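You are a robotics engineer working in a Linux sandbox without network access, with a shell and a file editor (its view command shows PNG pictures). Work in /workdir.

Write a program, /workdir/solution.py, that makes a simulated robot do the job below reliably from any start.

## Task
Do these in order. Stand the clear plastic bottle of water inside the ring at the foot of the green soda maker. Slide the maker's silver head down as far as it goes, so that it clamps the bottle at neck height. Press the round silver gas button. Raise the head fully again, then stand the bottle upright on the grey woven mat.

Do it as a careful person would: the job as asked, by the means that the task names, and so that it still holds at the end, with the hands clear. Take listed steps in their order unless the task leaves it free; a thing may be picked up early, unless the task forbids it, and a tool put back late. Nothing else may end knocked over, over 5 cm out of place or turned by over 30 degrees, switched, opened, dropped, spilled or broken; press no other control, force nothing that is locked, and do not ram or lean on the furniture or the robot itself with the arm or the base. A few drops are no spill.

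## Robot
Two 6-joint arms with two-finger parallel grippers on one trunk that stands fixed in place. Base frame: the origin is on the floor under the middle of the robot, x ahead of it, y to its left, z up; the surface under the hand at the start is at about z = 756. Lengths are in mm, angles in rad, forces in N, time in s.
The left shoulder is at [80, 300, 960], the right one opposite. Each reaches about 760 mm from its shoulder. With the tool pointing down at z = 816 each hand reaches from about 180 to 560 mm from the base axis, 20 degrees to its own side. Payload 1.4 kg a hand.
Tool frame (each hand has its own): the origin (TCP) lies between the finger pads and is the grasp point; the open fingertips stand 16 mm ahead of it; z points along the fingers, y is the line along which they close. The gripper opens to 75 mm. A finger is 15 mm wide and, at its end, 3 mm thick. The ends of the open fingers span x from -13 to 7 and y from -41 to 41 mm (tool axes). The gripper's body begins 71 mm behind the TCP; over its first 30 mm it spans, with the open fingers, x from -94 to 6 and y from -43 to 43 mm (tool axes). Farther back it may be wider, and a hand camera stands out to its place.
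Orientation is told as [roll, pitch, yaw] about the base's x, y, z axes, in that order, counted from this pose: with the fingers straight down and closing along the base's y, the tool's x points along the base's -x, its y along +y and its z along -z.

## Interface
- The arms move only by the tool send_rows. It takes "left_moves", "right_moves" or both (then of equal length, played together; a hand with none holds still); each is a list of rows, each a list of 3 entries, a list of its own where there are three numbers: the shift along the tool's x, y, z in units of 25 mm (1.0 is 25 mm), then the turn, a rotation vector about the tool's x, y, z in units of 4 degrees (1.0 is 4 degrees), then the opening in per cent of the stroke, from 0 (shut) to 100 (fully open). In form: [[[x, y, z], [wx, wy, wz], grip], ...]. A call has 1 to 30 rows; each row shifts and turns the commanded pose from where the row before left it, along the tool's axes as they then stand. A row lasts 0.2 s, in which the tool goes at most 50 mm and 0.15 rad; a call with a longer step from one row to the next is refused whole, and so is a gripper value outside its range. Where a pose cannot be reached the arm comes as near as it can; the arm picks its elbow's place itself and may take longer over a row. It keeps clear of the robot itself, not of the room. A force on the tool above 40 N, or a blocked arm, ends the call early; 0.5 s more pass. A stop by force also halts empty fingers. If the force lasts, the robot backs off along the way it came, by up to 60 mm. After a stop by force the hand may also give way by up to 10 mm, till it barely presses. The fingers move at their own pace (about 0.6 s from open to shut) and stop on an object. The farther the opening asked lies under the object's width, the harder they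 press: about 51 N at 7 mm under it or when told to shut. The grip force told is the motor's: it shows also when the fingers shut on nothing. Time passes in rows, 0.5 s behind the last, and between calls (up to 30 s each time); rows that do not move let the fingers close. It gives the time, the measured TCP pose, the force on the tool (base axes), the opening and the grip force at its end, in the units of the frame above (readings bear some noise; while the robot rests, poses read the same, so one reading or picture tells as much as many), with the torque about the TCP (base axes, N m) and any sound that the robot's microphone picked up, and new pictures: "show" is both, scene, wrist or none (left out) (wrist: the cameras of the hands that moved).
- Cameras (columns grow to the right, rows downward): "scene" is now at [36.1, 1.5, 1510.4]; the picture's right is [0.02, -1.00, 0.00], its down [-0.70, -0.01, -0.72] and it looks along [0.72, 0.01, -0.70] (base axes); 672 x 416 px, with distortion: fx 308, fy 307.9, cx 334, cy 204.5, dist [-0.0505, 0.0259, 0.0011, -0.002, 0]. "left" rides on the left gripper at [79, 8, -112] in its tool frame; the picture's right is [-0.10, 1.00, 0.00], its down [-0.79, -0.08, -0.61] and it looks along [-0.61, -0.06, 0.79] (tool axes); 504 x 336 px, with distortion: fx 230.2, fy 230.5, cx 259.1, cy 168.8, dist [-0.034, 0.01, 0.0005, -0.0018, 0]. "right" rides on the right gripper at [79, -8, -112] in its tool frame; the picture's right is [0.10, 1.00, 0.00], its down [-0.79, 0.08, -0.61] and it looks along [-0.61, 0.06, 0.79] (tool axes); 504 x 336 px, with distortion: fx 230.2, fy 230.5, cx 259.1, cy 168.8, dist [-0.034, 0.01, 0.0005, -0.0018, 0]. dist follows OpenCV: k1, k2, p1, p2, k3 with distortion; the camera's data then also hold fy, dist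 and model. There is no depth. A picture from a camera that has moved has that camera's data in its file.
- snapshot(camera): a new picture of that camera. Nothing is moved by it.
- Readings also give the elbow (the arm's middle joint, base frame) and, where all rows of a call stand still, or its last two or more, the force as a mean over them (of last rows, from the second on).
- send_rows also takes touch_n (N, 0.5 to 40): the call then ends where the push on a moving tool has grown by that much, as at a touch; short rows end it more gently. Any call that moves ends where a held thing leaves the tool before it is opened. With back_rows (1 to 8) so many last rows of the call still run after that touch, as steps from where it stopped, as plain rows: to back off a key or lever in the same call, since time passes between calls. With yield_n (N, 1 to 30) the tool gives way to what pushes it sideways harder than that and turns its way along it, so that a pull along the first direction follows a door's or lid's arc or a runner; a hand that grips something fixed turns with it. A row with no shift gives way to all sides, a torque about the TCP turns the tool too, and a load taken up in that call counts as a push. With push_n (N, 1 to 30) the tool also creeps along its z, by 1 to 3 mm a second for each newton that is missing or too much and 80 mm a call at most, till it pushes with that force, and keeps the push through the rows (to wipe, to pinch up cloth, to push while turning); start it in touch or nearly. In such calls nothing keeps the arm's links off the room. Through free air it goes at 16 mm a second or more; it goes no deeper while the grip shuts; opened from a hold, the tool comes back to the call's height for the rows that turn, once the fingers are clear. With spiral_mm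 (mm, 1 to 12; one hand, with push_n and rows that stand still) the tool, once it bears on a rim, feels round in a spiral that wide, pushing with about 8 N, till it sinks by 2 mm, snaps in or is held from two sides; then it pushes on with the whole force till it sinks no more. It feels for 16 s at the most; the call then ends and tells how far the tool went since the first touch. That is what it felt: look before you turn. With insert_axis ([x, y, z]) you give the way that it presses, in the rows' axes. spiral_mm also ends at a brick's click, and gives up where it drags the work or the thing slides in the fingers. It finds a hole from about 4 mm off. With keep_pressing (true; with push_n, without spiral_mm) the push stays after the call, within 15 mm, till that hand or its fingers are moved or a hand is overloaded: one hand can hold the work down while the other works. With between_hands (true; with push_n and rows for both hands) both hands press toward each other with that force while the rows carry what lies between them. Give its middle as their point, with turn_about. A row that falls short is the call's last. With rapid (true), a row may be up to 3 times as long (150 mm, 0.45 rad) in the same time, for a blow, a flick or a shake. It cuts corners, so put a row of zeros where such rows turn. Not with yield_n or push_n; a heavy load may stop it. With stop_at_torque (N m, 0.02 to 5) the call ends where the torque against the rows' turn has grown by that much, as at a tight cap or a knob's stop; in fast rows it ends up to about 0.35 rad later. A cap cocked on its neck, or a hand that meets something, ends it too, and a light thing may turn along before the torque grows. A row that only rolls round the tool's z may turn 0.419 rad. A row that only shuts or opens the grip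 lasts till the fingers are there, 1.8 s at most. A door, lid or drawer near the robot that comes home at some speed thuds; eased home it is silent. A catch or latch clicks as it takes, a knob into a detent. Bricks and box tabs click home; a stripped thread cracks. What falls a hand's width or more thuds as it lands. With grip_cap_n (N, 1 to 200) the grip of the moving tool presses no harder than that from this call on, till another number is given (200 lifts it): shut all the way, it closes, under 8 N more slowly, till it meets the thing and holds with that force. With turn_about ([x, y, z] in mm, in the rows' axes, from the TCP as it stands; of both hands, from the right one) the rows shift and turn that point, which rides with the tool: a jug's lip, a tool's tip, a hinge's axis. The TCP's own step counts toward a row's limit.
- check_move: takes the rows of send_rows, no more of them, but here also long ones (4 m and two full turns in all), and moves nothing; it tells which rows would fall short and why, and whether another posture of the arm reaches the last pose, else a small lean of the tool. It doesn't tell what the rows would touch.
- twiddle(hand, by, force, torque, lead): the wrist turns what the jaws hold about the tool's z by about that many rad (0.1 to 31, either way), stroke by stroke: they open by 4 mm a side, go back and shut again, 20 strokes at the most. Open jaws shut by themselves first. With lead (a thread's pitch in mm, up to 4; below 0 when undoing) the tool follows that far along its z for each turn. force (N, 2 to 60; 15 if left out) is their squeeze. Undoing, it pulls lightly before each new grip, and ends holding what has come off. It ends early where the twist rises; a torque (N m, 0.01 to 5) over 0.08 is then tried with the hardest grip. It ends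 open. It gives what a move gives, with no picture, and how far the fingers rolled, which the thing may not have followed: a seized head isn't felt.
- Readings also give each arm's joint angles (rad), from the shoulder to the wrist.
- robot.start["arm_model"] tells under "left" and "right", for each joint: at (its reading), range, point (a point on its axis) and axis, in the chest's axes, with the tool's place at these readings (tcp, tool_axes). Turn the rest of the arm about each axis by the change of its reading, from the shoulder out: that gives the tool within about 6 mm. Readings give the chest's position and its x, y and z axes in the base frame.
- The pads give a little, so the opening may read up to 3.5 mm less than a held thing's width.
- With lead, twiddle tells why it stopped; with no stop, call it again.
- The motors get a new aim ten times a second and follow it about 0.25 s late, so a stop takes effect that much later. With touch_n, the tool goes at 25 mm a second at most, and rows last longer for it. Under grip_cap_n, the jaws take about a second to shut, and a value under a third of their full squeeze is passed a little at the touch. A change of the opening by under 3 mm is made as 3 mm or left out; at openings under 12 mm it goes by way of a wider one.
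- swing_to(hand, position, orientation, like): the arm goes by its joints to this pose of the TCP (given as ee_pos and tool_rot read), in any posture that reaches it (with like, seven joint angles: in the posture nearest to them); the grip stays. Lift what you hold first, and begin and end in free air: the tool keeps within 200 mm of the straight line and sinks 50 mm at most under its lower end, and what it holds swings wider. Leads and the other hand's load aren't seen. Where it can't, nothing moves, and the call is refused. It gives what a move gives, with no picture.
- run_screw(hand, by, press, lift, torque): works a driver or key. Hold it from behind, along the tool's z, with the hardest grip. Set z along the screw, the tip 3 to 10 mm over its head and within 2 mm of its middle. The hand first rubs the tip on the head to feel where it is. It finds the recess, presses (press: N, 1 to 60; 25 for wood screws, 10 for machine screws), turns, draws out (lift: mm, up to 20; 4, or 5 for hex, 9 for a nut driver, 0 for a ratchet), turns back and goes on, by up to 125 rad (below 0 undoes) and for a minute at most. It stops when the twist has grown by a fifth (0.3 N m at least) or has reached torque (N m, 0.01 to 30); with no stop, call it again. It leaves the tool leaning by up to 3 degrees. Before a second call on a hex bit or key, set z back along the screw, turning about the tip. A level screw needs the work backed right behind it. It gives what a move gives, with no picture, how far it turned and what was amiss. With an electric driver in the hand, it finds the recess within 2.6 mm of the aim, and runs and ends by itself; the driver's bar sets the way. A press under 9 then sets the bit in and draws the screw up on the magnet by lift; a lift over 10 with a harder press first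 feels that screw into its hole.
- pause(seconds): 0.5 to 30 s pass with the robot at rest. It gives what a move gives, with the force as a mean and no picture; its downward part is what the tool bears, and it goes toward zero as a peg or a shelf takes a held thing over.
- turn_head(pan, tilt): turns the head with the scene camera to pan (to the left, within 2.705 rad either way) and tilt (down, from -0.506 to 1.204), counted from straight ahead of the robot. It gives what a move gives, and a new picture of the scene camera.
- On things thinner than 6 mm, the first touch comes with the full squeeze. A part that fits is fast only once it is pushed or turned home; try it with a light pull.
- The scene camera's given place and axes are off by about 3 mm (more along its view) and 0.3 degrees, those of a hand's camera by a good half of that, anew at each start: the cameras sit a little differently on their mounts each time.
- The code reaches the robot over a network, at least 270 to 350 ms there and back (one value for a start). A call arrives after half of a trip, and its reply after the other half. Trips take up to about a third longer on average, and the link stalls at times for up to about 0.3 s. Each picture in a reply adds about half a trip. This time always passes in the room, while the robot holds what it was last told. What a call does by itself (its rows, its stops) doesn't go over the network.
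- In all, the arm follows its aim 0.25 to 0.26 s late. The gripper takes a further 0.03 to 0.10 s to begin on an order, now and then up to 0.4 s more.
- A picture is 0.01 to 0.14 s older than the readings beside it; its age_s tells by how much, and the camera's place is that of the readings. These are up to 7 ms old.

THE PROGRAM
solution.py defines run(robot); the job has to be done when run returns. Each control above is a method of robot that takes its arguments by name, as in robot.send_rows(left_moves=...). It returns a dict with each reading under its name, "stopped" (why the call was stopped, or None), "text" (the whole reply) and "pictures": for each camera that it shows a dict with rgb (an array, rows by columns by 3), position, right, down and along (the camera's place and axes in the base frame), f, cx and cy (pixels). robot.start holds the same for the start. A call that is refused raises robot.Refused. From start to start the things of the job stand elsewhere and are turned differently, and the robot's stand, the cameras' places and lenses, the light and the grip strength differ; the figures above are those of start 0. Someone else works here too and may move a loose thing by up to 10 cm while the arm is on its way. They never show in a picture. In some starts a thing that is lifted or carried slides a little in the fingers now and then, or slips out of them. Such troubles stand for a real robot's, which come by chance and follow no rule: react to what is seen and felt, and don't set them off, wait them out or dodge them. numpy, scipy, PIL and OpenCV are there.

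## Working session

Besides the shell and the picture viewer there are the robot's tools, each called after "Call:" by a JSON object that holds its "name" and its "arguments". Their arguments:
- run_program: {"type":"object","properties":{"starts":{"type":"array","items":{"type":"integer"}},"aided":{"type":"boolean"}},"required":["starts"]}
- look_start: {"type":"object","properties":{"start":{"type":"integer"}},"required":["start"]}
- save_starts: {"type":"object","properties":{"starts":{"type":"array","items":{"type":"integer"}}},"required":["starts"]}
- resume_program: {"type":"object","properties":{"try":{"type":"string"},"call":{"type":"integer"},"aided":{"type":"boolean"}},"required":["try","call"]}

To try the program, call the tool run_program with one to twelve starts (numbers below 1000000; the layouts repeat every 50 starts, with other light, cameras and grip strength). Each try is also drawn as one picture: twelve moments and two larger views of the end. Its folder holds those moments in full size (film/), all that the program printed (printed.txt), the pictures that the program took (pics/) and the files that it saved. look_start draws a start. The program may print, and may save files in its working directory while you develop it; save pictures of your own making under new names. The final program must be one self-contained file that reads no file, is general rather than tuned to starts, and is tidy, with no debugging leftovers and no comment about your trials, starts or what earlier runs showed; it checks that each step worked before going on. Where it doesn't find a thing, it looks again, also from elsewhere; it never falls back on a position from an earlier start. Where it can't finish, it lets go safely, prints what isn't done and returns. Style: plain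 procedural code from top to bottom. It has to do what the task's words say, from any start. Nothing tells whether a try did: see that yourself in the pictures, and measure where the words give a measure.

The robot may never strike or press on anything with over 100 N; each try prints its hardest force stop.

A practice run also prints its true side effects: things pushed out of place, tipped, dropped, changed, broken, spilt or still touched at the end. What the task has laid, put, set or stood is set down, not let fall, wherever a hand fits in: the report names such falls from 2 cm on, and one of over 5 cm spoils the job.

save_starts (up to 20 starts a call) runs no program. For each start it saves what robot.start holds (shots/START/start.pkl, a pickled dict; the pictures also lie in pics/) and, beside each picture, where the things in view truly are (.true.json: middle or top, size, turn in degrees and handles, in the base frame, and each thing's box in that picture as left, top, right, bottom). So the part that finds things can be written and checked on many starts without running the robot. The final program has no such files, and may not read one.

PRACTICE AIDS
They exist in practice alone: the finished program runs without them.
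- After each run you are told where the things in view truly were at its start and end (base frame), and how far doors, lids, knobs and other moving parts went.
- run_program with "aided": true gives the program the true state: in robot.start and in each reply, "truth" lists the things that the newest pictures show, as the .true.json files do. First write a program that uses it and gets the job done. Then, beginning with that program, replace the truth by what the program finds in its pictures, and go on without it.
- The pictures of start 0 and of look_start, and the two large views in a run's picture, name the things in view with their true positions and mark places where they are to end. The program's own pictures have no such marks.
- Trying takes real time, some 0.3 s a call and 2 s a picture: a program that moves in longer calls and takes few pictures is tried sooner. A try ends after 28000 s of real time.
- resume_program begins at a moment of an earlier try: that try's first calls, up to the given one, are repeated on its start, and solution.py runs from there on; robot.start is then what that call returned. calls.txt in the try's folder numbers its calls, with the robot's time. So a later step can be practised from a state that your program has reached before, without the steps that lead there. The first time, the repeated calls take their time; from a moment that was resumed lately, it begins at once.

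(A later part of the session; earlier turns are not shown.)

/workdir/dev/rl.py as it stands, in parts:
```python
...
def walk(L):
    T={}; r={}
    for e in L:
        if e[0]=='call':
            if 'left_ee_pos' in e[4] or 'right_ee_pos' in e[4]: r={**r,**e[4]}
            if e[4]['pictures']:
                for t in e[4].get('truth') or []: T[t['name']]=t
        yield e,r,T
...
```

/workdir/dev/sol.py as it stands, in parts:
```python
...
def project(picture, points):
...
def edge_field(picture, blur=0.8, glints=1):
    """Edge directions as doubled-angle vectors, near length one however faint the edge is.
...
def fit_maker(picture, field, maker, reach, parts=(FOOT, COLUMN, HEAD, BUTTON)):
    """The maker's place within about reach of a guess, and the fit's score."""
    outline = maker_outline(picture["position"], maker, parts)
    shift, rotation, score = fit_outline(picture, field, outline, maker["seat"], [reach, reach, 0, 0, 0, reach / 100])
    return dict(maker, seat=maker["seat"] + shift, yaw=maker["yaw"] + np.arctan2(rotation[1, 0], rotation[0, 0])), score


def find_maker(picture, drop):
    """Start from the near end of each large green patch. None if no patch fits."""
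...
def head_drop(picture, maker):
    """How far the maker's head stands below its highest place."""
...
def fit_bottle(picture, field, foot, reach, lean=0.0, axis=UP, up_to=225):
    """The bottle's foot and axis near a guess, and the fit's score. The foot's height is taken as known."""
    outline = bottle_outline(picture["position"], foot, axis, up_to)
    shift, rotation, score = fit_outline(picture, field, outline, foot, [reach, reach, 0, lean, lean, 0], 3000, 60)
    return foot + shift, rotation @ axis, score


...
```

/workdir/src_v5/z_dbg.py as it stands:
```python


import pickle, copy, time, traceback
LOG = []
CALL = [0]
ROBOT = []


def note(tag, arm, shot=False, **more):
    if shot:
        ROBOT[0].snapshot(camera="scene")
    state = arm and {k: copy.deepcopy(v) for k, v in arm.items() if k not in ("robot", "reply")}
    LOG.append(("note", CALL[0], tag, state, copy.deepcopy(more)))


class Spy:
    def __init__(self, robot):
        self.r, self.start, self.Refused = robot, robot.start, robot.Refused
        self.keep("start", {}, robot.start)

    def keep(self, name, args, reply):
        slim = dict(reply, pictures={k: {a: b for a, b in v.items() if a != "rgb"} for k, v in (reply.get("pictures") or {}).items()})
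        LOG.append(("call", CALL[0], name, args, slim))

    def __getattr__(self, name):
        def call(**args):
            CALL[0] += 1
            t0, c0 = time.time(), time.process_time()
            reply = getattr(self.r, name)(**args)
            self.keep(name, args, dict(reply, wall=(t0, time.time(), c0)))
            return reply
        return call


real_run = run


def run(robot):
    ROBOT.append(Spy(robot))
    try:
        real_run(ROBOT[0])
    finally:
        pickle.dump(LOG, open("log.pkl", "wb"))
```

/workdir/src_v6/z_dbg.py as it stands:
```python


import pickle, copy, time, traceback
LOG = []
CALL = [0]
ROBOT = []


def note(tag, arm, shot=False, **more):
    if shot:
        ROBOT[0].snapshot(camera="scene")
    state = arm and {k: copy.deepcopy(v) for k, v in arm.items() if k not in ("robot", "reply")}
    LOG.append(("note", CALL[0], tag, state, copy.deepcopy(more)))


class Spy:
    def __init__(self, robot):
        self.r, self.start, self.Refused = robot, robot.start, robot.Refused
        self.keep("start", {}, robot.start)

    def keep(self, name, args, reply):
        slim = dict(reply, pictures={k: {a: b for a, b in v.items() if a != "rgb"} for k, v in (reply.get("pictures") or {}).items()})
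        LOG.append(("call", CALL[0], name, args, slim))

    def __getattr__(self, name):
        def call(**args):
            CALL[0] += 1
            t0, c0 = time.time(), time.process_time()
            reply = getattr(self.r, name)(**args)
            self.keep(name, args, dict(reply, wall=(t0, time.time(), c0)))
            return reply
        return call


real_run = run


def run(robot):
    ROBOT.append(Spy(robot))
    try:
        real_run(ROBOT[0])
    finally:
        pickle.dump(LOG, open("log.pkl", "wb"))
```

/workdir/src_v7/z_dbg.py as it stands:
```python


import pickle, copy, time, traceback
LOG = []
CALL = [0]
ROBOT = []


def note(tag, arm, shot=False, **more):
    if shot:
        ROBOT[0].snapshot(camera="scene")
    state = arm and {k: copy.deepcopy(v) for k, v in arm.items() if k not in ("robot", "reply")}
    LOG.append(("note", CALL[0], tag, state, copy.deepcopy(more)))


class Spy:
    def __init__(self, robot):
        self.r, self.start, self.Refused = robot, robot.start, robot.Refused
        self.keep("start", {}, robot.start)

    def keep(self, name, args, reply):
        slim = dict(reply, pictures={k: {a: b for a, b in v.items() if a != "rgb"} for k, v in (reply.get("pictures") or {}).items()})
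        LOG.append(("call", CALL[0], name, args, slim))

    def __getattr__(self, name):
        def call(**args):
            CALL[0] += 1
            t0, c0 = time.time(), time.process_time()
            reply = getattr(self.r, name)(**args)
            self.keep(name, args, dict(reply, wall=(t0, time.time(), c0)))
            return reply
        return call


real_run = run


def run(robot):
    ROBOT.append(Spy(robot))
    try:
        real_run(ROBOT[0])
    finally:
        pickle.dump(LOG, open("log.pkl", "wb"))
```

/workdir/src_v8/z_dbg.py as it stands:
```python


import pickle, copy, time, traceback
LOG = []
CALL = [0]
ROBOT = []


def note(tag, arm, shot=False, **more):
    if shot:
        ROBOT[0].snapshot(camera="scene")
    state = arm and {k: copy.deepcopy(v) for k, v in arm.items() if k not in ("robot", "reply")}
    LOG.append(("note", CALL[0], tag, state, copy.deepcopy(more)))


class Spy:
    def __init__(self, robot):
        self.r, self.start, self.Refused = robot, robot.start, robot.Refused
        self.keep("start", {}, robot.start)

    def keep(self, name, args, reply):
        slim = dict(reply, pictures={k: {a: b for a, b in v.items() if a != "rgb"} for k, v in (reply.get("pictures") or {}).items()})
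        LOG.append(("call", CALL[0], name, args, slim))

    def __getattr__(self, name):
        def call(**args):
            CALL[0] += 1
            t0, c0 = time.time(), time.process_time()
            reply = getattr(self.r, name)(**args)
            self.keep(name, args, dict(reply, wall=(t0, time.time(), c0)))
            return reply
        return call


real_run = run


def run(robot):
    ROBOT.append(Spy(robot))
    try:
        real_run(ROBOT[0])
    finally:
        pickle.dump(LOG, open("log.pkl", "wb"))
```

```bash
cd /workdir && cp -r src src_v9 && python build.py final && cat build.py && awk 'length>120' solution.py | wc -l && grep -n -i "dbg\|note(\|pickle\|open(" solution.py; sed -n 60,340p solution.py
```

```text
1238 lines
import sys,re
src=''.join(open(f'/workdir/src/{n}.py').read() for n in ('a_head','b_see','c_arm','d_job'))
src=re.sub(r'(?m)^ *print\(.*#DBG\n','',src)
if 'final' in sys.argv: out=re.sub(r'(?m)^.*#DBG\n','',src)
else: out=src+open('/workdir/src/z_dbg.py').read()
open('/workdir/solution.py','w').write(out)
open('/workdir/dev/sol.py','w').write(re.sub(r'(?m)^.*#DBG\n','',src))
print(len(out.split('\n')),'lines')
0
HAND_CAMERA = np.array([79, 0, -125])
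TRUNK_CORNER = np.array([200, 460, 935])
SAFE_HEIGHT = 1115

# ---------------------------------------------------------------- pictures

def turn_by(vector):
    return Rotation.from_rotvec(vector).as_matrix()


def heading(azimuth):
    return np.array([np.cos(azimuth), np.sin(azimuth), 0.0])


def project(picture, points):
    d = points - picture["position"]
    depth = np.maximum(d @ picture["along"], 1e-3)
    x = np.clip(d @ picture["right"] / depth, -2, 2)
    y = np.clip(d @ picture["down"] / depth, -2, 2)
    k1, k2, p1, p2, k3 = picture["dist"]
    r = x * x + y * y
    s = 1 + r * (k1 + r * (k2 + r * k3))
    u = picture["cx"] + picture["f"] * (x * s + 2 * p1 * x * y + p2 * (r + 2 * x * x))
    v = picture["cy"] + picture["fy"] * (y * s + 2 * p2 * x * y + p1 * (r + 2 * y * y))
    return np.stack([u, v], -1).astype(np.float32)


def values_at(picture, image, points):
    """The image's values at a two-dimensional array of points, zero outside the picture."""
    return cv2.remap(image.astype(np.float32), project(picture, points), None, cv2.INTER_LINEAR)


def level_grid(z, step):
    """Points that cover the robot's reach at one height."""
    x, y = np.meshgrid(np.arange(100, 900, step), np.arange(-700, 800, step))
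    return np.dstack([x, y, np.full(x.shape, z)]).astype(float)


def colours(picture):
    return gaussian_filter(picture["rgb"].astype(np.float32), (0.7, 0.7, 0)).transpose(2, 0, 1)


def saturation(picture):
    rgb = colours(picture)
    return (rgb.max(0) - rgb.min(0)) / (rgb.max(0) + 10)


def edge_field(picture, blur=0.8, glints=1):
    """Edge directions as doubled-angle vectors, near length one however faint the edge is.
    Highlights narrower than glints pixels are left out."""
    red, green, blue = picture["rgb"].astype(np.float32).transpose(2, 0, 1)
    grey = cv2.morphologyEx(gaussian_filter((red + green + blue) / 3, 0.4), cv2.MORPH_OPEN, np.ones((1, glints)))
    field = 0
    for layers in ([grey], [red - green, (red + green) / 2 - blue]):
        slopes = [gaussian_filter(a, blur, (0, 1)) + 1j * gaussian_filter(a, blur, (1, 0)) for a in layers]
        energy = sum(np.abs(s) ** 2 for s in slopes).astype(np.float32)
        contrast = cv2.dilate(energy, np.ones((3, 3))) + 3 * np.median(energy) + 1e-6
        field = field + sum(s * s for s in slopes) / contrast
    return np.dstack([field.real, field.imag]).astype(np.float32) / 2


def fit_outline(picture, field, outline, pivot, spread, samples=4000, kept=120):
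    """Shift an outline (rows of point and tangent) and turn it about the pivot till it lies on edges.
    spread holds the likely size of the shift and turn. Returns shift, rotation and score."""
    pixels = project(picture, outline[:, :3])
    outline = outline[((pixels > 0) & (pixels < field.shape[1::-1])).all(1)]
    if len(outline) < 20:
        return np.zeros(3), np.eye(3), 0.0
    along = project(picture, outline[:, :3] + outline[:, 3:]) - project(picture, outline[:, :3])
    doubled = 2 * np.arctan2(along[:, 0], -along[:, 1])
    normals = np.c_[np.cos(doubled), np.sin(doubled)].ravel() / len(outline)

    def scores(tries):
        moves = tries * spread
        points = (outline[:, :3] - pivot) @ turn_by(-moves[:, 3:]) + pivot + moves[:, None, :3]
        return values_at(picture, field, points).reshape(len(tries), -1) @ normals - 0.003 * (tries ** 2).sum(1)

    tries = RNG.normal(size=(samples, 6)) * np.greater(spread, 0)
    score = np.concatenate([scores(part) for part in np.array_split(tries, samples // 2000 + 1)])
    best = np.argsort(-score)[:kept]
    tries, score = tries[best], score[best]
    for generation in range(60):
        apart = tries[RNG.integers(kept, size=kept)] - tries[RNG.integers(kept, size=kept)]
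        if generation < 30:
            step = 0.1 * (RNG.normal(size=tries.shape) * np.greater(spread, 0) + apart)
        else:
            step = tries[np.argsort(-score)[RNG.integers(kept // 10, size=kept)]] - tries + 0.6 * apart
        fresh = tries + step * RNG.random((kept, 1)) ** 0.5
        fresh_score = scores(fresh)
        better = fresh_score > score
        tries[better], score[better] = fresh[better], fresh_score[better]
    found = tries[score.argmax()] * spread
    return found[:3], turn_by(found[3:]), score.max()


# ---------------------------------------------------------------- outlines

def placed(outline, origin, rotation):
    return np.c_[outline[:, :3] @ rotation.T + origin, outline[:, 3:] @ rotation.T]


def block_rim(block, step):
    """Evenly spaced points round a block, with their tangents."""
    middle, length, width, radius = block[:4]
    a = np.linspace(0, 2 * np.pi, 81) + 0.01
    x = middle + np.sign(np.cos(a)) * (length - radius) + radius * np.cos(a)
    y = np.sign(np.sin(a)) * (width - radius) + radius * np.sin(a)
    way = np.r_[0, np.cumsum(np.hypot(np.diff(x), np.diff(y)))]
    at = np.arange(0, way[-1], step)
    rim, ahead = (np.c_[np.interp(s, way, x), np.interp(s, way, y)] for s in (at, at + 1))
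    return rim, ahead - rim


def inside_block(block, points):
    middle, length, width, radius, bottom, top = block
    corner = np.abs(points[..., :2] - [middle, 0]) - [length - radius, width - radius]
    within = np.linalg.norm(np.maximum(corner, 0), axis=-1) < radius - 1
    return within & (points[..., 2] > bottom + 1) & (points[..., 2] < top - 1)


def maker_outline(eye, maker, parts=(FOOT, COLUMN, HEAD, BUTTON), step=7):
    """The edges of these parts of the maker that can be seen from the eye."""
    rotation = turn_by(UP * maker["yaw"])
    eye = (eye - maker["seat"]) @ rotation
    blocks = {block: block for block in (FOOT, COLUMN, BUTTON)}
    blocks[HEAD] = HEAD[:4] + (HEAD[4] - maker["drop"], HEAD[5] - maker["drop"])
    rows = []
    for part in parts:
        middle, bottom, top = blocks[part][0], *blocks[part][4:]
        rim, tangents = block_rim(part, step)
        for z in (top,) if part in (COLUMN, BUTTON) else (top, bottom):
            rows += [[*point, z, *tangent, 0] for point, tangent in zip(rim, tangents)]
        rim = block_rim(part, 1)[0]
        bearing = np.angle((rim - eye[:2]) @ [1, 1j] / complex(middle - eye[0], -eye[1]))
        for side in (rim[bearing.argmin()], rim[bearing.argmax()]):
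            rows += [[*side, z, 0, 0, 1] for z in np.arange(bottom + step / 2, top, step)]
    rows = np.array(rows)
    to_eye = eye - rows[:, :3]
    to_eye /= np.linalg.norm(to_eye, axis=1, keepdims=True)
    rays = rows[:, None, :3] + to_eye[:, None] * np.geomspace(3, 450, 60)[:, None]
    hidden = np.any([inside_block(block, rays).any(1) for block in blocks.values()], 0)
    return placed(rows[~hidden], maker["seat"], rotation)


def bottle_outline(eye, foot, axis=UP, up_to=225, step=4):
    """The bottle's outline as seen from the eye, as far as a height on it."""
    rotation = turn_by(np.cross(UP, axis))
    eye = (eye - foot) @ rotation
    facing, distance = np.arctan2(eye[1], eye[0]), np.hypot(eye[0], eye[1])
    rows = []
    for (z0, r0), (z1, r1) in zip(BOTTLE, BOTTLE[1:]):
        slope = (r1 - r0) / (z1 - z0)
        grazing = (r0 + slope * (eye[2] - z0)) / distance
        for side in (-1, 1) if abs(grazing) < 1 else ():
            out = heading(facing + side * np.arccos(grazing))
            rows += [[*(out * (r0 + slope * (z - z0)) + UP * z), *(out * slope + UP)]
                     for z in np.arange(z0 + step / 2, z1, step)]
    for (z, radius), span in ((BOTTLE[0], 1.5), (BOTTLE[-1], np.pi)):
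        rows += [[*(heading(a) * radius + UP * z), *heading(a + np.pi / 2)]
                 for a in facing + np.linspace(-span, span, int(2.5 * span * radius / step))]
    rows = np.array(rows)
    return placed(rows[rows[:, 2] <= up_to], foot, rotation)


# ---------------------------------------------------------------- finding things with the head camera

def fit_maker(picture, field, maker, reach, parts=(FOOT, COLUMN, HEAD, BUTTON)):
    """The maker's place within about reach of a guess, and the fit's score."""
    outline = maker_outline(picture["position"], maker, parts)
    shift, rotation, score = fit_outline(picture, field, outline, maker["seat"], [reach, reach, 0, 0, 0, reach / 100])
    return dict(maker, seat=maker["seat"] + shift, yaw=maker["yaw"] + np.arctan2(rotation[1, 0], rotation[0, 0])), score


def find_maker(picture, drop):
    """Start from the near end of each large green patch. None if no patch fits."""
    red, green, blue = colours(picture)
    grid = level_grid(TABLE + 10, 4)
    mask = values_at(picture, (green - np.maximum(red, 0.9 * blue)) / (green + red + 20), grid) > 0.04
    mask = cv2.morphologyEx(mask.astype(np.uint8), cv2.MORPH_OPEN, np.ones((3, 3)))
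    count, labels, stats, _ = cv2.connectedComponentsWithStats(mask)
    field, fits = edge_field(picture), []
    for label in [k for k in range(1, count) if stats[k, cv2.CC_STAT_AREA] > 400]:
        away = grid[labels == label] - picture["position"]
        distance = np.hypot(away[:, 0], away[:, 1])
        front = away[distance < distance.min() + 25].mean(0)
        bearing = np.arctan2(front[1], front[0])
        seat = np.r_[(picture["position"] + front + 50 * heading(bearing))[:2], SEAT]
        for yaw in bearing + np.array([-25, 0, 25]) * DEG:
            fits.append(fit_maker(picture, field, dict(seat=seat, yaw=yaw, drop=drop), 15))
    if not fits:
        return None
    maker, score = fit_maker(picture, field, max(fits, key=lambda fit: fit[1])[0], 4)
    return maker if score > 0.25 else None


def head_drop(picture, maker):
    """How far the maker's head stands below its highest place."""
    field, fits = edge_field(picture), []
    maker = fit_maker(picture, field, maker, 2, (FOOT, COLUMN, BUTTON))[0]
    for drop in np.linspace(0, HEAD_TRAVEL, 4):
        outline = maker_outline(picture["position"], dict(maker, drop=drop), (HEAD,), 3)
        shift, _, score = fit_outline(picture, field, outline, maker["seat"], [0, 0, 10, 0, 0, 0], 500, 30)
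        fits.append((score, drop - shift[2]))
    return max(fits)[1]


def fit_bottle(picture, field, foot, reach, lean=0.0, axis=UP, up_to=225):
    """The bottle's foot and axis near a guess, and the fit's score. The foot's height is taken as known."""
    outline = bottle_outline(picture["position"], foot, axis, up_to)
    shift, rotation, score = fit_outline(picture, field, outline, foot, [reach, reach, 0, lean, lean, 0], 3000, 60)
    return foot + shift, rotation @ axis, score


def on_table(picture, grid):
    """Which points of a level grid lie within the red tablecloth."""
    red, green, blue = colours(picture)
    cloth = values_at(picture, (red > 1.4 * green + 10) & (blue > 0.9 * green), grid) > 0.5
    cloth = cv2.morphologyEx(cloth.astype(np.uint8), cv2.MORPH_OPEN, np.ones((5, 5)))
    if cloth.any():
        cloth = cv2.fillConvexPoly(cloth, cv2.convexHull(cv2.findNonZero(cloth)), 1)
    return cloth > 0


def weave(picture, blur):
    """How much fine texture the picture shows."""
    grey = picture["rgb"].astype(np.float32).mean(2)
    return gaussian_filter(np.abs(gaussian_filter(grey, 0.7) - gaussian_filter(grey, 2)) / (grey + 20), blur)


def veil(picture, feet):
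    """How far colour and weave are washed out within a bottle's shape at each of these places."""
    vivid = np.minimum(np.maximum(saturation(picture) / 0.45, weave(picture, 1.3) / 0.03), 1)
    away = (feet - picture["position"]) * [1, 1, 0]
    away /= np.linalg.norm(away, axis=2, keepdims=True)
    across = np.cross(UP, away)
    inside = [feet + UP * z + across * w for z in (0, 50, 100, 150) for w in (-25, 0, 25)]
    outside = [feet + UP * z + across * w for z in (0, 50, 100, 150) for w in (-54, 54)] + [feet - away * 58] * 3
    inside, outside = (np.mean([values_at(picture, vivid, points) for points in side], 0) for side in (inside, outside))
    return outside - inside


def find_bottle(picture, near=None):
    """Where the bottle stands on the table: a washed-out shape with its outline. None if nowhere.
    Against the weave the outline is faint, which will do near a place where the bottle is expected."""
    grid = level_grid(TABLE, 6)
    in_view = np.ones(picture["rgb"].shape[:2])
    likely = on_table(picture, grid) & (values_at(picture, in_view, grid + UP * NECK) > 0.5)
    if near is not None:
        likely &= np.linalg.norm((grid - near)[..., :2], axis=2) < 160
    washed = veil(picture, grid) * likely
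    peaks = (washed == cv2.dilate(washed, np.ones((9, 9)))) & (washed > 0.1)
    field, fits = edge_field(picture), []
    for guess in grid[peaks][np.argsort(-washed[peaks])[:8]]:
        foot, _, score = fit_bottle(picture, field, guess, 12)
        fits.append((score + 0.4 * veil(picture, foot[None, None]).item(), score, foot))
    merit, score, foot = max(fits, key=lambda fit: fit[0], default=(0, 0, None))
    return foot if score > 0.33 or (near is not None and merit > 0.33) else None


def woven(picture):
    """Where the picture shows grey weave."""
    return (saturation(picture) < 0.25) & (weave(picture, 2.5) > 0.012)


def find_mat(picture):
    """Points on the woven patch within the tablecloth, and how far each lies from its edge. None if there is none."""
    grid = level_grid(TABLE + 3, 4)
    mask = (values_at(picture, woven(picture), grid) > 0.5) & on_table(picture, grid)
    mask = cv2.morphologyEx(mask.astype(np.uint8), cv2.MORPH_CLOSE, np.ones((3, 3)))
    depth = 4 * cv2.distanceTransform(np.pad(mask, 1), cv2.DIST_L2, 5)[1:-1, 1:-1]
    if depth.max() < 65:
        return None
    labels = cv2.connectedComponents((depth > 55).astype(np.uint8))[1]
    inner = labels == labels.flat[depth.argmax()]
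    return grid[inner], depth[inner]


# ---------------------------------------------------------------- the arm's geometry

def aim(azimuth, dip=0.0, roll=0.0):
    """The tool's axes with the fingers along an azimuth, dipped below the level and rolled."""
```

```bash
cd /workdir && python - <<'E'
import ast,re,builtins
src=open('solution.py').read(); t=ast.parse(src)
loads={n.id for n in ast.walk(t) if isinstance(n,ast.Name) and isinstance(n.ctx,ast.Load)}
for n in t.body:
    names=[]
    if isinstance(n,ast.FunctionDef): names=[n.name]
    if isinstance(n,ast.Assign): names=[x.id for x in ast.walk(n) if isinstance(x,ast.Name) and isinstance(x.ctx,ast.Store)]
    if isinstance(n,(ast.Import,ast.ImportFrom)): names=[a.asname or a.name for a in n.names]
    for x in names:
        if x not in loads: print('unused top',x)
    if isinstance(n,ast.FunctionDef):
        ld={x.id for x in ast.walk(n) if isinstance(x,ast.Name) and isinstance(x.ctx,ast.Load)}
        st={x.id for x in ast.walk(n) if isinstance(x,ast.Name) and isinstance(x.ctx,ast.Store)}|{a.arg for x in ast.walk(n) if isinstance(x,ast.arguments) for a in x.args}
        u=st-ld-{'_'}
        if u: print('unused in',n.name,u)
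top={x.id for n in t.body if isinstance(n,ast.Assign) for x in ast.walk(n) if isinstance(x,ast.Name)}|{n.name for n in t.body if isinstance(n,ast.FunctionDef)}|{a.asname or a.name for n in t.body if isinstance(n,(ast.Import,ast.ImportFrom)) for a in n.names}
for n in t.body:
    if isinstance(n,ast.FunctionDef):
        st={x.id for x in ast.walk(n) if isinstance(x,ast.Name) and isinstance(x.ctx,ast.Store)}|{a.arg for x in ast.walk(n) if isinstance(x,ast.arguments) for a in x.args+x.kwonlyargs+[y for y in (x.vararg,x.kwarg) if y]}|{x.name for x in ast.walk(n) if isinstance(x,(ast.FunctionDef,ast.ExceptHandler))}
        for x in ast.walk(n):
            if isinstance(x,ast.Name) and isinstance(x.ctx,ast.Load) and x.id not in st|top|set(dir(builtins)): print('undefined',n.name,x.id)
print(len(src.split('\n')),'lines')
print([l for l in src.split('\n') if re.search(r'trial|layout|start \d|earlier run|observed|tuned',l)])
E
```

```text
unused top run
1238 lines
[]
```

```bash
cd /workdir && echo "" >> src/a_head.py && python build.py final && sed -n 58,68p solution.py && tail -32 solution.py && python -c "import solution" && rm -rf __pycache__ && md5sum solution.py && cp solution.py /tmp/final_1.py
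```

```text
1239 lines
FINGERS_DOWN = np.diag([-1.0, 1.0, -1.0])
FOLDED = [-0.35, 1.6, 0.3, 0, 0]
HAND_CAMERA = np.array([79, 0, -125])
TRUNK_CORNER = np.array([200, 460, 935])
SAFE_HEIGHT = 1115


# ---------------------------------------------------------------- pictures

def turn_by(vector):
    return Rotation.from_rotvec(vector).as_matrix()
    let_go(arm, 70)
    world["bottle"] = spot
    withdraw(arm)
    if not on_mat(world, track_bottle(world)):
        raise RuntimeError("the bottle doesn't stand on the mat")


def run(robot):
    arms = [new_arm(robot, "right", 1), new_arm(robot, "left", -1)]
    world = dict(robot=robot, eye_rise=0.0)
    steps = [(survey, "find the soda maker and the bottle"),
             (bottle_into_ring, "stand the bottle in the ring"),
             (lower_head, "slide the head down"),
             (press_button, "press the gas button"),
             (raise_head, "raise the head"),
             (bottle_onto_mat, "stand the bottle on the mat")]
    for number, (step, name) in enumerate(steps):
        for _ in range(5):
            try:
                step(arms, world)
                break
            except (RuntimeError, robot.Refused) as trouble:
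                print(f"Trouble, trying to {name}: {trouble}")
                for arm in arms + arms:
                    try:
                        recover(arm, world)
                    except (RuntimeError, robot.Refused) as trouble:
                        print(f"Trouble, drawing the {arm['hand']} hand back: {trouble}")
        else:
            print("Not done:", "; ".join(name for _, name in steps[number:]))
            return
    print("Done: the water is fizzed and the bottle stands on the mat.")
a07e21b087cd860003ce47b8c87eebc1  solution.py
```

Call:
{"name": "run_program", "arguments": {"starts": [7302,18455,26107,33913,41866,52020,60724,71231,80335,90479,104467,215148]}}

```text
start 7302: the program ran to its end; ended at 293 s after 143 calls; force stops 0; side effects: none; picture: runs/034_start7302/film.png
truly, at the start (base frame, mm): soda bottle middle [386.0, -144.0, 869.0], turned 102.0 degrees; soda maker bottle seat top [512.0, -70.0, 777.0], turned -90.0 degrees; soda maker head middle [525.0, -70.0, 1084.0], slid to 0.8 (shut 0.0, open 58.0); soda maker gas button middle [630.0, -70.0, 1151.0], slid to -0.0 (shut 0.0, open 3.0); woven table mat middle [505.0, 260.0, 758.0], its own corners [[665.0, 502.0, 758.0], [334.0, 488.0, 760.0], [351.0, 27.0, 758.0], [682.0, 41.0, 759.0]], 100% lying open; soda maker middle [565.0, -70.0, 952.0], turned -90.0 degrees
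truly, at the end (base frame, mm): soda bottle middle [530.0, 252.0, 870.0], turned 151.0 degrees; soda maker bottle seat top [512.0, -70.0, 777.0], turned -90.0 degrees; soda maker head middle [525.0, -70.0, 1084.0], slid to 0.2 (shut 0.0, open 58.0); soda maker gas button middle [630.0, -70.0, 1151.0], slid to -0.0 (shut 0.0, open 3.0); woven table mat middle [505.0, 260.0, 758.0], its own corners [[665.0, 502.0, 758.0], [334.0, 488.0, 760.0], [351.0, 27.0, 758.0], [682.0, 41.0, 759.0]], 100% lying open
truly, parts that move: soda maker head slides from 0 (shut) to 58 (open) mm: 0.8 at the start, 0 to 58 on the way, 0.2 at the end; soda maker gas button slides from 0 (shut) to 3 (open) mm: -0 at the start, -0 to 3 on the way, -0 at the end
Done: the water is fizzed and the bottle stands on the mat.

start 18455: the program ran to its end; ended at 350 s after 169 calls; force stops 0; side effects: none; picture: runs/034_start18455/film.png
truly, at the start (base frame, mm): soda bottle middle [376.0, -157.0, 869.0], turned 177.0 degrees; soda maker bottle seat top [512.0, -70.0, 777.0], turned -90.0 degrees; soda maker head middle [525.0, -70.0, 1084.0], slid to 0.8 (shut 0.0, open 58.0); soda maker gas button middle [630.0, -70.0, 1151.0], slid to -0.0 (shut 0.0, open 3.0); woven table mat middle [505.0, 260.0, 758.0], its own corners [[665.0, 502.0, 758.0], [334.0, 488.0, 760.0], [351.0, 27.0, 758.0], [682.0, 41.0, 759.0]], 100% lying open; soda maker middle [565.0, -70.0, 952.0], turned -90.0 degrees
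truly, at the end (base frame, mm): soda bottle middle [547.0, 135.0, 870.0], turned -147.0 degrees; soda maker bottle seat top [512.0, -70.0, 777.0], turned -90.0 degrees; soda maker head middle [525.0, -70.0, 1084.0], slid to 0.2 (shut 0.0, open 58.0); soda maker gas button middle [630.0, -70.0, 1151.0], slid to -0.0 (shut 0.0, open 3.0); woven table mat middle [505.0, 260.0, 758.0], its own corners [[665.0, 502.0, 758.0], [334.0, 488.0, 760.0], [351.0, 27.0, 758.0], [682.0, 41.0, 759.0]], 100% lying open
truly, parts that move: soda maker head slides from 0 (shut) to 58 (open) mm: 0.8 at the start, 0 to 58 on the way, 0.2 at the end; soda maker gas button slides from 0 (shut) to 3 (open) mm: -0 at the start, -0 to 3 on the way, -0 at the end
Trouble, trying to stand the bottle in the ring: the bottle has left the fingers
Done: the water is fizzed and the bottle stands on the mat.

start 26107: the program ran to its end; ended at 310 s after 149 calls; force stops 0; side effects: none; picture: runs/034_start26107/film.png
truly, at the start (base frame, mm): soda bottle middle [475.0, -296.0, 869.0], turned 93.0 degrees; soda maker bottle seat top [512.0, -70.0, 777.0], turned -90.0 degrees; soda maker head middle [525.0, -70.0, 1084.0], slid to 0.8 (shut 0.0, open 58.0); soda maker gas button middle [630.0, -70.0, 1151.0], slid to -0.0 (shut 0.0, open 3.0); woven table mat middle [505.0, 260.0, 758.0], its own corners [[665.0, 502.0, 758.0], [334.0, 488.0, 760.0], [351.0, 27.0, 758.0], [682.0, 41.0, 759.0]], 100% lying open; soda maker middle [565.0, -70.0, 952.0], turned -90.0 degrees
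truly, at the end (base frame, mm): soda bottle middle [489.0, 249.0, 870.0], turned 153.0 degrees; soda maker bottle seat top [512.0, -70.0, 777.0], turned -90.0 degrees; soda maker head middle [525.0, -70.0, 1084.0], slid to 0.2 (shut 0.0, open 58.0); soda maker gas button middle [630.0, -70.0, 1151.0], slid to -0.0 (shut 0.0, open 3.0); woven table mat middle [505.0, 260.0, 758.0], its own corners [[665.0, 502.0, 758.0], [334.0, 488.0, 760.0], [351.0, 27.0, 758.0], [682.0, 41.0, 759.0]], 100% lying open
truly, parts that move: soda maker head slides from 0 (shut) to 58 (open) mm: 0.8 at the start, 0 to 58 on the way, 0.2 at the end; soda maker gas button slides from 0 (shut) to 3 (open) mm: -0 at the start, -0 to 3 on the way, -0 at the end
Done: the water is fizzed and the bottle stands on the mat.

start 33913: the program ran to its end; ended at 333 s after 153 calls; force stops 0; side effects: none; picture: runs/034_start33913/film.png
truly, at the start (base frame, mm): soda bottle middle [402.0, -261.0, 869.0], turned -151.0 degrees; soda maker bottle seat top [512.0, -70.0, 777.0], turned -90.0 degrees; soda maker head middle [525.0, -70.0, 1084.0], slid to 0.8 (shut 0.0, open 58.0); soda maker gas button middle [630.0, -70.0, 1151.0], slid to -0.0 (shut 0.0, open 3.0); woven table mat middle [505.0, 260.0, 758.0], its own corners [[665.0, 502.0, 758.0], [334.0, 488.0, 760.0], [351.0, 27.0, 758.0], [682.0, 41.0, 759.0]], 100% lying open; soda maker middle [565.0, -70.0, 952.0], turned -90.0 degrees
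truly, at the end (base frame, mm): soda bottle middle [544.0, 231.0, 870.0], turned -89.0 degrees; soda maker bottle seat top [512.0, -70.0, 777.0], turned -90.0 degrees; soda maker head middle [525.0, -70.0, 1084.0], slid to 0.2 (shut 0.0, open 58.0); soda maker gas button middle [630.0, -70.0, 1151.0], slid to -0.0 (shut 0.0, open 3.0); woven table mat middle [505.0, 260.0, 758.0], its own corners [[665.0, 502.0, 758.0], [334.0, 488.0, 760.0], [351.0, 27.0, 758.0], [682.0, 41.0, 759.0]], 100% lying open
truly, parts that move: soda maker head slides from 0 (shut) to 58 (open) mm: 0.8 at the start, 0 to 58 on the way, 0.2 at the end; soda maker gas button slides from 0 (shut) to 3 (open) mm: -0 at the start, -0 to 3 on the way, -0 at the end
Done: the water is fizzed and the bottle stands on the mat.

start 41866: the program ran to its end; ended at 314 s after 147 calls; force stops 0; side effects: none; picture: runs/034_start41866/film.png
truly, at the start (base frame, mm): soda bottle middle [422.0, -209.0, 869.0], turned -1.0 degrees; soda maker bottle seat top [562.0, -70.0, 777.0], turned -90.0 degrees; soda maker head middle [575.0, -70.0, 1084.0], slid to 0.8 (shut 0.0, open 58.0); soda maker gas button middle [680.0, -70.0, 1151.0], slid to -0.0 (shut 0.0, open 3.0); woven table mat middle [555.0, 260.0, 758.0], its own corners [[715.0, 502.0, 758.0], [384.0, 488.0, 760.0], [401.0, 27.0, 758.0], [732.0, 41.0, 759.0]], 100% lying open; soda maker middle [615.0, -70.0, 952.0], turned -90.0 degrees
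truly, at the end (base frame, mm): soda bottle middle [551.0, 257.0, 870.0], turned 65.0 degrees; soda maker bottle seat top [562.0, -70.0, 777.0], turned -90.0 degrees; soda maker head middle [575.0, -70.0, 1084.0], slid to 0.2 (shut 0.0, open 58.0); soda maker gas button middle [680.0, -70.0, 1151.0], slid to -0.0 (shut 0.0, open 3.0); woven table mat middle [556.0, 260.0, 758.0], its own corners [[716.0, 502.0, 758.0], [384.0, 488.0, 760.0], [401.0, 27.0, 758.0], [732.0, 41.0, 759.0]], 100% lying open
truly, parts that move: soda maker head slides from 0 (shut) to 58 (open) mm: 0.8 at the start, 0 to 58 on the way, 0.2 at the end; soda maker gas button slides from 0 (shut) to 3 (open) mm: -0 at the start, -0 to 3 on the way, -0 at the end
Done: the water is fizzed and the bottle stands on the mat.

start 52020: the program ran to its end; ended at 330 s after 146 calls; force stops 0; side effects: none; picture: runs/034_start52020/film.png
truly, at the start (base frame, mm): soda bottle middle [461.0, -269.0, 869.0], turned 149.0 degrees; soda maker bottle seat top [512.0, -70.0, 777.0], turned -90.0 degrees; soda maker head middle [525.0, -70.0, 1084.0], slid to 0.8 (shut 0.0, open 58.0); soda maker gas button middle [630.0, -70.0, 1151.0], slid to -0.0 (shut 0.0, open 3.0); woven table mat middle [505.0, 260.0, 758.0], its own corners [[665.0, 502.0, 758.0], [334.0, 488.0, 760.0], [351.0, 27.0, 758.0], [682.0, 41.0, 759.0]], 100% lying open; soda maker middle [565.0, -70.0, 952.0], turned -90.0 degrees
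truly, at the end (base frame, mm): soda bottle middle [535.0, 239.0, 870.0], turned -149.0 degrees; soda maker bottle seat top [512.0, -70.0, 777.0], turned -90.0 degrees; soda maker head middle [525.0, -70.0, 1084.0], slid to 0.2 (shut 0.0, open 58.0); soda maker gas button middle [630.0, -70.0, 1151.0], slid to -0.0 (shut 0.0, open 3.0); woven table mat middle [505.0, 260.0, 758.0], its own corners [[665.0, 502.0, 758.0], [334.0, 488.0, 760.0], [351.0, 27.0, 758.0], [682.0, 41.0, 759.0]], 100% lying open
truly, parts that move: soda maker head slides from 0 (shut) to 58 (open) mm: 0.8 at the start, 0 to 58 on the way, 0.2 at the end; soda maker gas button slides from 0 (shut) to 3 (open) mm: -0 at the start, -0 to 3 on the way, -0 at the end
Done: the water is fizzed and the bottle stands on the mat.

start 60724: the program ran to its end; ended at 281 s after 138 calls; force stops 0; side effects: none; picture: runs/034_start60724/film.png
truly, at the start (base frame, mm): soda bottle middle [403.0, -242.0, 869.0], turned 144.0 degrees; soda maker bottle seat top [512.0, -70.0, 777.0], turned -90.0 degrees; soda maker head middle [525.0, -70.0, 1084.0], slid to 0.8 (shut 0.0, open 58.0); soda maker gas button middle [630.0, -70.0, 1151.0], slid to -0.0 (shut 0.0, open 3.0); woven table mat middle [505.0, 260.0, 758.0], its own corners [[665.0, 502.0, 758.0], [334.0, 488.0, 760.0], [351.0, 27.0, 758.0], [682.0, 41.0, 759.0]], 100% lying open; soda maker middle [565.0, -70.0, 952.0], turned -90.0 degrees
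truly, at the end (base frame, mm): soda bottle middle [534.0, 278.0, 870.0], turned -156.0 degrees; soda maker bottle seat top [512.0, -70.0, 777.0], turned -90.0 degrees; soda maker head middle [525.0, -70.0, 1084.0], slid to 0.2 (shut 0.0, open 58.0); soda maker gas button middle [630.0, -70.0, 1151.0], slid to -0.0 (shut 0.0, open 3.0); woven table mat middle [505.0, 260.0, 758.0], its own corners [[665.0, 502.0, 758.0], [334.0, 488.0, 760.0], [351.0, 27.0, 758.0], [682.0, 41.0, 759.0]], 100% lying open
truly, parts that move: soda maker head slides from 0 (shut) to 58 (open) mm: 0.8 at the start, 0 to 58 on the way, 0.2 at the end; soda maker gas button slides from 0 (shut) to 3 (open) mm: -0 at the start, -0 to 3 on the way, -0 at the end
Done: the water is fizzed and the bottle stands on the mat.

start 71231: the program ran to its end; ended at 312 s after 143 calls; force stops 0; side effects: none; picture: runs/034_start71231/film.png
truly, at the start (base frame, mm): soda bottle middle [425.0, -247.0, 869.0], turned 166.0 degrees; soda maker bottle seat top [512.0, -120.0, 777.0], turned -90.0 degrees; soda maker head middle [525.0, -120.0, 1084.0], slid to 0.8 (shut 0.0, open 58.0); soda maker gas button middle [630.0, -120.0, 1151.0], slid to -0.0 (shut 0.0, open 3.0); woven table mat middle [505.0, 210.0, 758.0], its own corners [[665.0, 452.0, 758.0], [334.0, 438.0, 760.0], [351.0, -23.0, 758.0], [682.0, -9.0, 759.0]], 100% lying open; soda maker middle [565.0, -120.0, 952.0], turned -90.0 degrees
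truly, at the end (base frame, mm): soda bottle middle [491.0, 214.0, 870.0], turned -141.0 degrees; soda maker bottle seat top [512.0, -120.0, 777.0], turned -90.0 degrees; soda maker head middle [525.0, -120.0, 1084.0], slid to 0.2 (shut 0.0, open 58.0); soda maker gas button middle [630.0, -120.0, 1151.0], slid to -0.0 (shut 0.0, open 3.0); woven table mat middle [505.0, 210.0, 758.0], its own corners [[665.0, 452.0, 758.0], [334.0, 438.0, 760.0], [351.0, -23.0, 758.0], [682.0, -9.0, 759.0]], 100% lying open
truly, parts that move: soda maker head slides from 0 (shut) to 58 (open) mm: 0.8 at the start, 0 to 58 on the way, 0.2 at the end; soda maker gas button slides from 0 (shut) to 3 (open) mm: -0 at the start, -0 to 3 on the way, -0 at the end
Done: the water is fizzed and the bottle stands on the mat.

start 80335: the program ran to its end; ended at 348 s after 171 calls; force stops 0; side effects: none; picture: runs/034_start80335/film.png
truly, at the start (base frame, mm): soda bottle middle [407.0, -280.0, 869.0], turned 167.0 degrees; soda maker bottle seat top [512.0, -70.0, 777.0], turned -90.0 degrees; soda maker head middle [525.0, -70.0, 1084.0], slid to 0.8 (shut 0.0, open 58.0); soda maker gas button middle [630.0, -70.0, 1151.0], slid to -0.0 (shut 0.0, open 3.0); woven table mat middle [505.0, 260.0, 758.0], its own corners [[665.0, 502.0, 758.0], [334.0, 488.0, 760.0], [351.0, 27.0, 758.0], [682.0, 41.0, 759.0]], 100% lying open; soda maker middle [565.0, -70.0, 952.0], turned -90.0 degrees
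truly, at the end (base frame, mm): soda bottle middle [542.0, 273.0, 870.0], turned -133.0 degrees; soda maker bottle seat top [512.0, -70.0, 777.0], turned -90.0 degrees; soda maker head middle [525.0, -70.0, 1084.0], slid to 0.2 (shut 0.0, open 58.0); soda maker gas button middle [630.0, -70.0, 1151.0], slid to -0.0 (shut 0.0, open 3.0); woven table mat middle [505.0, 260.0, 758.0], its own corners [[665.0, 502.0, 758.0], [334.0, 488.0, 760.0], [351.0, 27.0, 758.0], [682.0, 41.0, 759.0]], 100% lying open
truly, parts that move: soda maker head slides from 0 (shut) to 58 (open) mm: 0.8 at the start, 0 to 58 on the way, 0.2 at the end; soda maker gas button slides from 0 (shut) to 3 (open) mm: -0 at the start, -0 to 3 on the way, -0 at the end
Trouble, trying to stand the bottle in the ring: the bottle has left the fingers
Done: the water is fizzed and the bottle stands on the mat.

start 90479: the program ran to its end; ended at 364 s after 169 calls; force stops 0; side effects: none; picture: runs/034_start90479/film.png
truly, at the start (base frame, mm): soda bottle middle [431.0, -144.0, 869.0], turned -60.0 degrees; soda maker bottle seat top [562.0, -120.0, 777.0], turned -90.0 degrees; soda maker head middle [575.0, -120.0, 1084.0], slid to 0.8 (shut 0.0, open 58.0); soda maker gas button middle [680.0, -120.0, 1151.0], slid to -0.0 (shut 0.0, open 3.0); woven table mat middle [555.0, 210.0, 758.0], its own corners [[715.0, 452.0, 758.0], [384.0, 438.0, 760.0], [401.0, -23.0, 758.0], [732.0, -9.0, 759.0]], 100% lying open; soda maker middle [615.0, -120.0, 952.0], turned -90.0 degrees
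truly, at the end (base frame, mm): soda bottle middle [526.0, 226.0, 870.0], turned -81.0 degrees; soda maker bottle seat top [564.0, -124.0, 777.0], turned -88.0 degrees; soda maker head middle [577.0, -123.0, 1084.0], slid to 0.1 (shut 0.0, open 58.0); soda maker gas button middle [682.0, -120.0, 1151.0], slid to -0.0 (shut 0.0, open 3.0); woven table mat middle [555.0, 210.0, 758.0], its own corners [[715.0, 452.0, 758.0], [384.0, 438.0, 760.0], [401.0, -23.0, 758.0], [732.0, -9.0, 759.0]], 100% lying open
truly, parts that move: soda maker head slides from 0 (shut) to 58 (open) mm: 0.8 at the start, 0 to 58 on the way, 0.1 at the end; soda maker gas button slides from 0 (shut) to 3 (open) mm: -0 at the start, -0 to 3 on the way, -0 at the end
Done: the water is fizzed and the bottle stands on the mat.

start 104467: the program ran to its end; ended at 356 s after 169 calls; force stops 0; side effects: none; picture: runs/034_start104467/film.png
truly, at the start (base frame, mm): soda bottle middle [448.0, 69.0, 869.0], turned -93.0 degrees; soda maker bottle seat top [412.0, 313.0, 777.0], turned -45.0 degrees; soda maker head middle [421.0, 322.0, 1084.0], slid to 0.8 (shut 0.0, open 58.0); soda maker gas button middle [495.0, 396.0, 1151.0], slid to -0.0 (shut 0.0, open 3.0); woven table mat middle [174.0, 541.0, 758.0], its own corners [[116.0, 825.0, 758.0], [-109.0, 581.0, 760.0], [229.0, 267.0, 758.0], [453.0, 511.0, 759.0]], 100% lying open; soda maker middle [449.0, 350.0, 952.0], turned -45.0 degrees
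truly, at the end (base frame, mm): soda bottle middle [299.0, 482.0, 870.0], turned -97.0 degrees; soda maker bottle seat top [411.0, 313.0, 777.0], turned -45.0 degrees; soda maker head middle [420.0, 322.0, 1084.0], slid to 0.2 (shut 0.0, open 58.0); soda maker gas button middle [494.0, 396.0, 1151.0], slid to -0.0 (shut 0.0, open 3.0); woven table mat middle [174.0, 541.0, 758.0], its own corners [[116.0, 825.0, 758.0], [-109.0, 581.0, 760.0], [229.0, 267.0, 758.0], [453.0, 511.0, 759.0]], 100% lying open; soda maker middle [449.0, 350.0, 952.0], turned -45.0 degrees
truly, parts that move: soda maker head slides from 0 (shut) to 58 (open) mm: 0.8 at the start, 0 to 58 on the way, 0.2 at the end; soda maker gas button slides from 0 (shut) to 3 (open) mm: -0 at the start, -0 to 3 on the way, -0 at the end
Done: the water is fizzed and the bottle stands on the mat.

start 215148: the program ran to its end; ended at 323 s after 148 calls; force stops 0; side effects: none; picture: runs/034_start215148/film.png
truly, at the start (base frame, mm): soda bottle middle [412.0, -343.0, 869.0], turned 135.0 degrees; soda maker bottle seat top [512.0, -70.0, 777.0], turned -90.0 degrees; soda maker head middle [525.0, -70.0, 1084.0], slid to 0.8 (shut 0.0, open 58.0); soda maker gas button middle [630.0, -70.0, 1151.0], slid to -0.0 (shut 0.0, open 3.0); woven table mat middle [505.0, 260.0, 758.0], its own corners [[665.0, 502.0, 758.0], [334.0, 488.0, 760.0], [351.0, 27.0, 758.0], [682.0, 41.0, 759.0]], 100% lying open; soda maker middle [565.0, -70.0, 952.0], turned -90.0 degrees
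truly, at the end (base frame, mm): soda bottle middle [528.0, 250.0, 870.0], turned -153.0 degrees; soda maker bottle seat top [512.0, -70.0, 777.0], turned -90.0 degrees; soda maker head middle [525.0, -70.0, 1084.0], slid to 0.2 (shut 0.0, open 58.0); soda maker gas button middle [630.0, -70.0, 1151.0], slid to -0.0 (shut 0.0, open 3.0); woven table mat middle [505.0, 260.0, 758.0], its own corners [[665.0, 502.0, 758.0], [334.0, 488.0, 760.0], [351.0, 27.0, 758.0], [682.0, 41.0, 759.0]], 100% lying open
truly, parts that move: soda maker head slides from 0 (shut) to 58 (open) mm: 0.8 at the start, 0 to 58 on the way, 0.2 at the end; soda maker gas button slides from 0 (shut) to 3 (open) mm: -0 at the start, -0 to 3 on the way, -0 at the end
Done: the water is fizzed and the bottle stands on the mat.
```

```bash
cd /workdir && cat > dev/z52.py <<'E'
# per try: the program's scene pictures with the head down, and the last one; bottle's offset from the ring's middle
import sys,glob,json,cv2,numpy as np,re
sys.path.insert(0,'/workdir/dev')
import sol
tiles=[]
for f in sorted(glob.glob(f'/workdir/runs/{int(sys.argv[1]):03d}_start*'),key=lambda f:int(f.split('start')[1])):
    def load(p):
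        j=json.load(open(p[:-4]+'.json')); d={k:(np.array(v) if isinstance(v,list) else v) for k,v in j.items()}
        d.setdefault('f',d.get('fx')); d['rgb']=cv2.imread(p)[...,::-1].copy(); return d
    ps=sorted(glob.glob(f+'/pics/*_scene.png')); 
    m=None
    for p in ps[1:4]:
        m=sol.find_maker(load(p),0)
        if m: break
    down=None
    for p in ps[6:]:
        P=load(p)
        if sol.head_drop(P,m)>50: down=P; break
    F=sol.edge_field(down); m2,s=sol.fit_maker(down,F,dict(m,drop=58),5); foot,ax,bs=sol.fit_bottle(down,F,m2['seat'],6,0.04,sol.UP,195)
    print(f[14:],'bottle-seat',(foot-m2['seat'])[:2].round(1),'tilt %.1f'%np.degrees(np.arccos(ax[2])),'scores %.2f %.2f'%(s,bs))
    u,v=sol.project(down,(m['seat']+[40,0,170])[None])[0].astype(int); pad=cv2.copyMakeBorder(down['rgb'],200,200,200,200,0)
    a=cv2.resize(pad[v+200-105:v+200+95,u+200-50:u+200+50],None,fx=1.6,fy=1.6,interpolation=cv2.INTER_CUBIC)
    last=load(ps[-1])['rgb']; b=cv2.resize(last[40:300,226:446],(270,320),interpolation=cv2.INTER_CUBIC)
    t=np.hstack([a,b])[...,::-1].copy(); cv2.putText(t,f.split('start')[1],(3,14),0,0.55,(0,255,255),2); tiles.append(t)
while len(tiles)%4: tiles.append(tiles[0]*0)
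cv2.imwrite('/workdir/v/a.png',np.vstack([np.hstack(tiles[k:k+4]) for k in range(0,len(tiles),4)]))
E
python dev/z52.py 34
```

```text
034_start7302 bottle-seat [-0.1  2.1] tilt 1.6 scores 0.52 0.51
034_start18455 bottle-seat [0.6 3.9] tilt 1.4 scores 0.49 0.52
034_start26107 bottle-seat [ 3.4 -0.2] tilt 1.2 scores 0.51 0.61
034_start33913 bottle-seat [-0.4 -0.3] tilt 2.1 scores 0.49 0.49
034_start41866 bottle-seat [-0.4  0.4] tilt 0.5 scores 0.49 0.52
034_start52020 bottle-seat [2.  3.3] tilt 1.2 scores 0.52 0.54
034_start60724 bottle-seat [1.7 3.6] tilt 1.5 scores 0.52 0.49
034_start71231 bottle-seat [ 1.1 -0.1] tilt 1.0 scores 0.51 0.55
034_start80335 bottle-seat [0.  2.8] tilt 6.7 scores 0.49 0.49
034_start90479 bottle-seat [ 1.9 -4. ] tilt 2.6 scores 0.47 0.59
034_start104467 bottle-seat [-3.6  0.4] tilt 1.3 scores 0.55 0.52
034_start215148 bottle-seat [-0.7  5.6] tilt 1.6 scores 0.51 0.51
```

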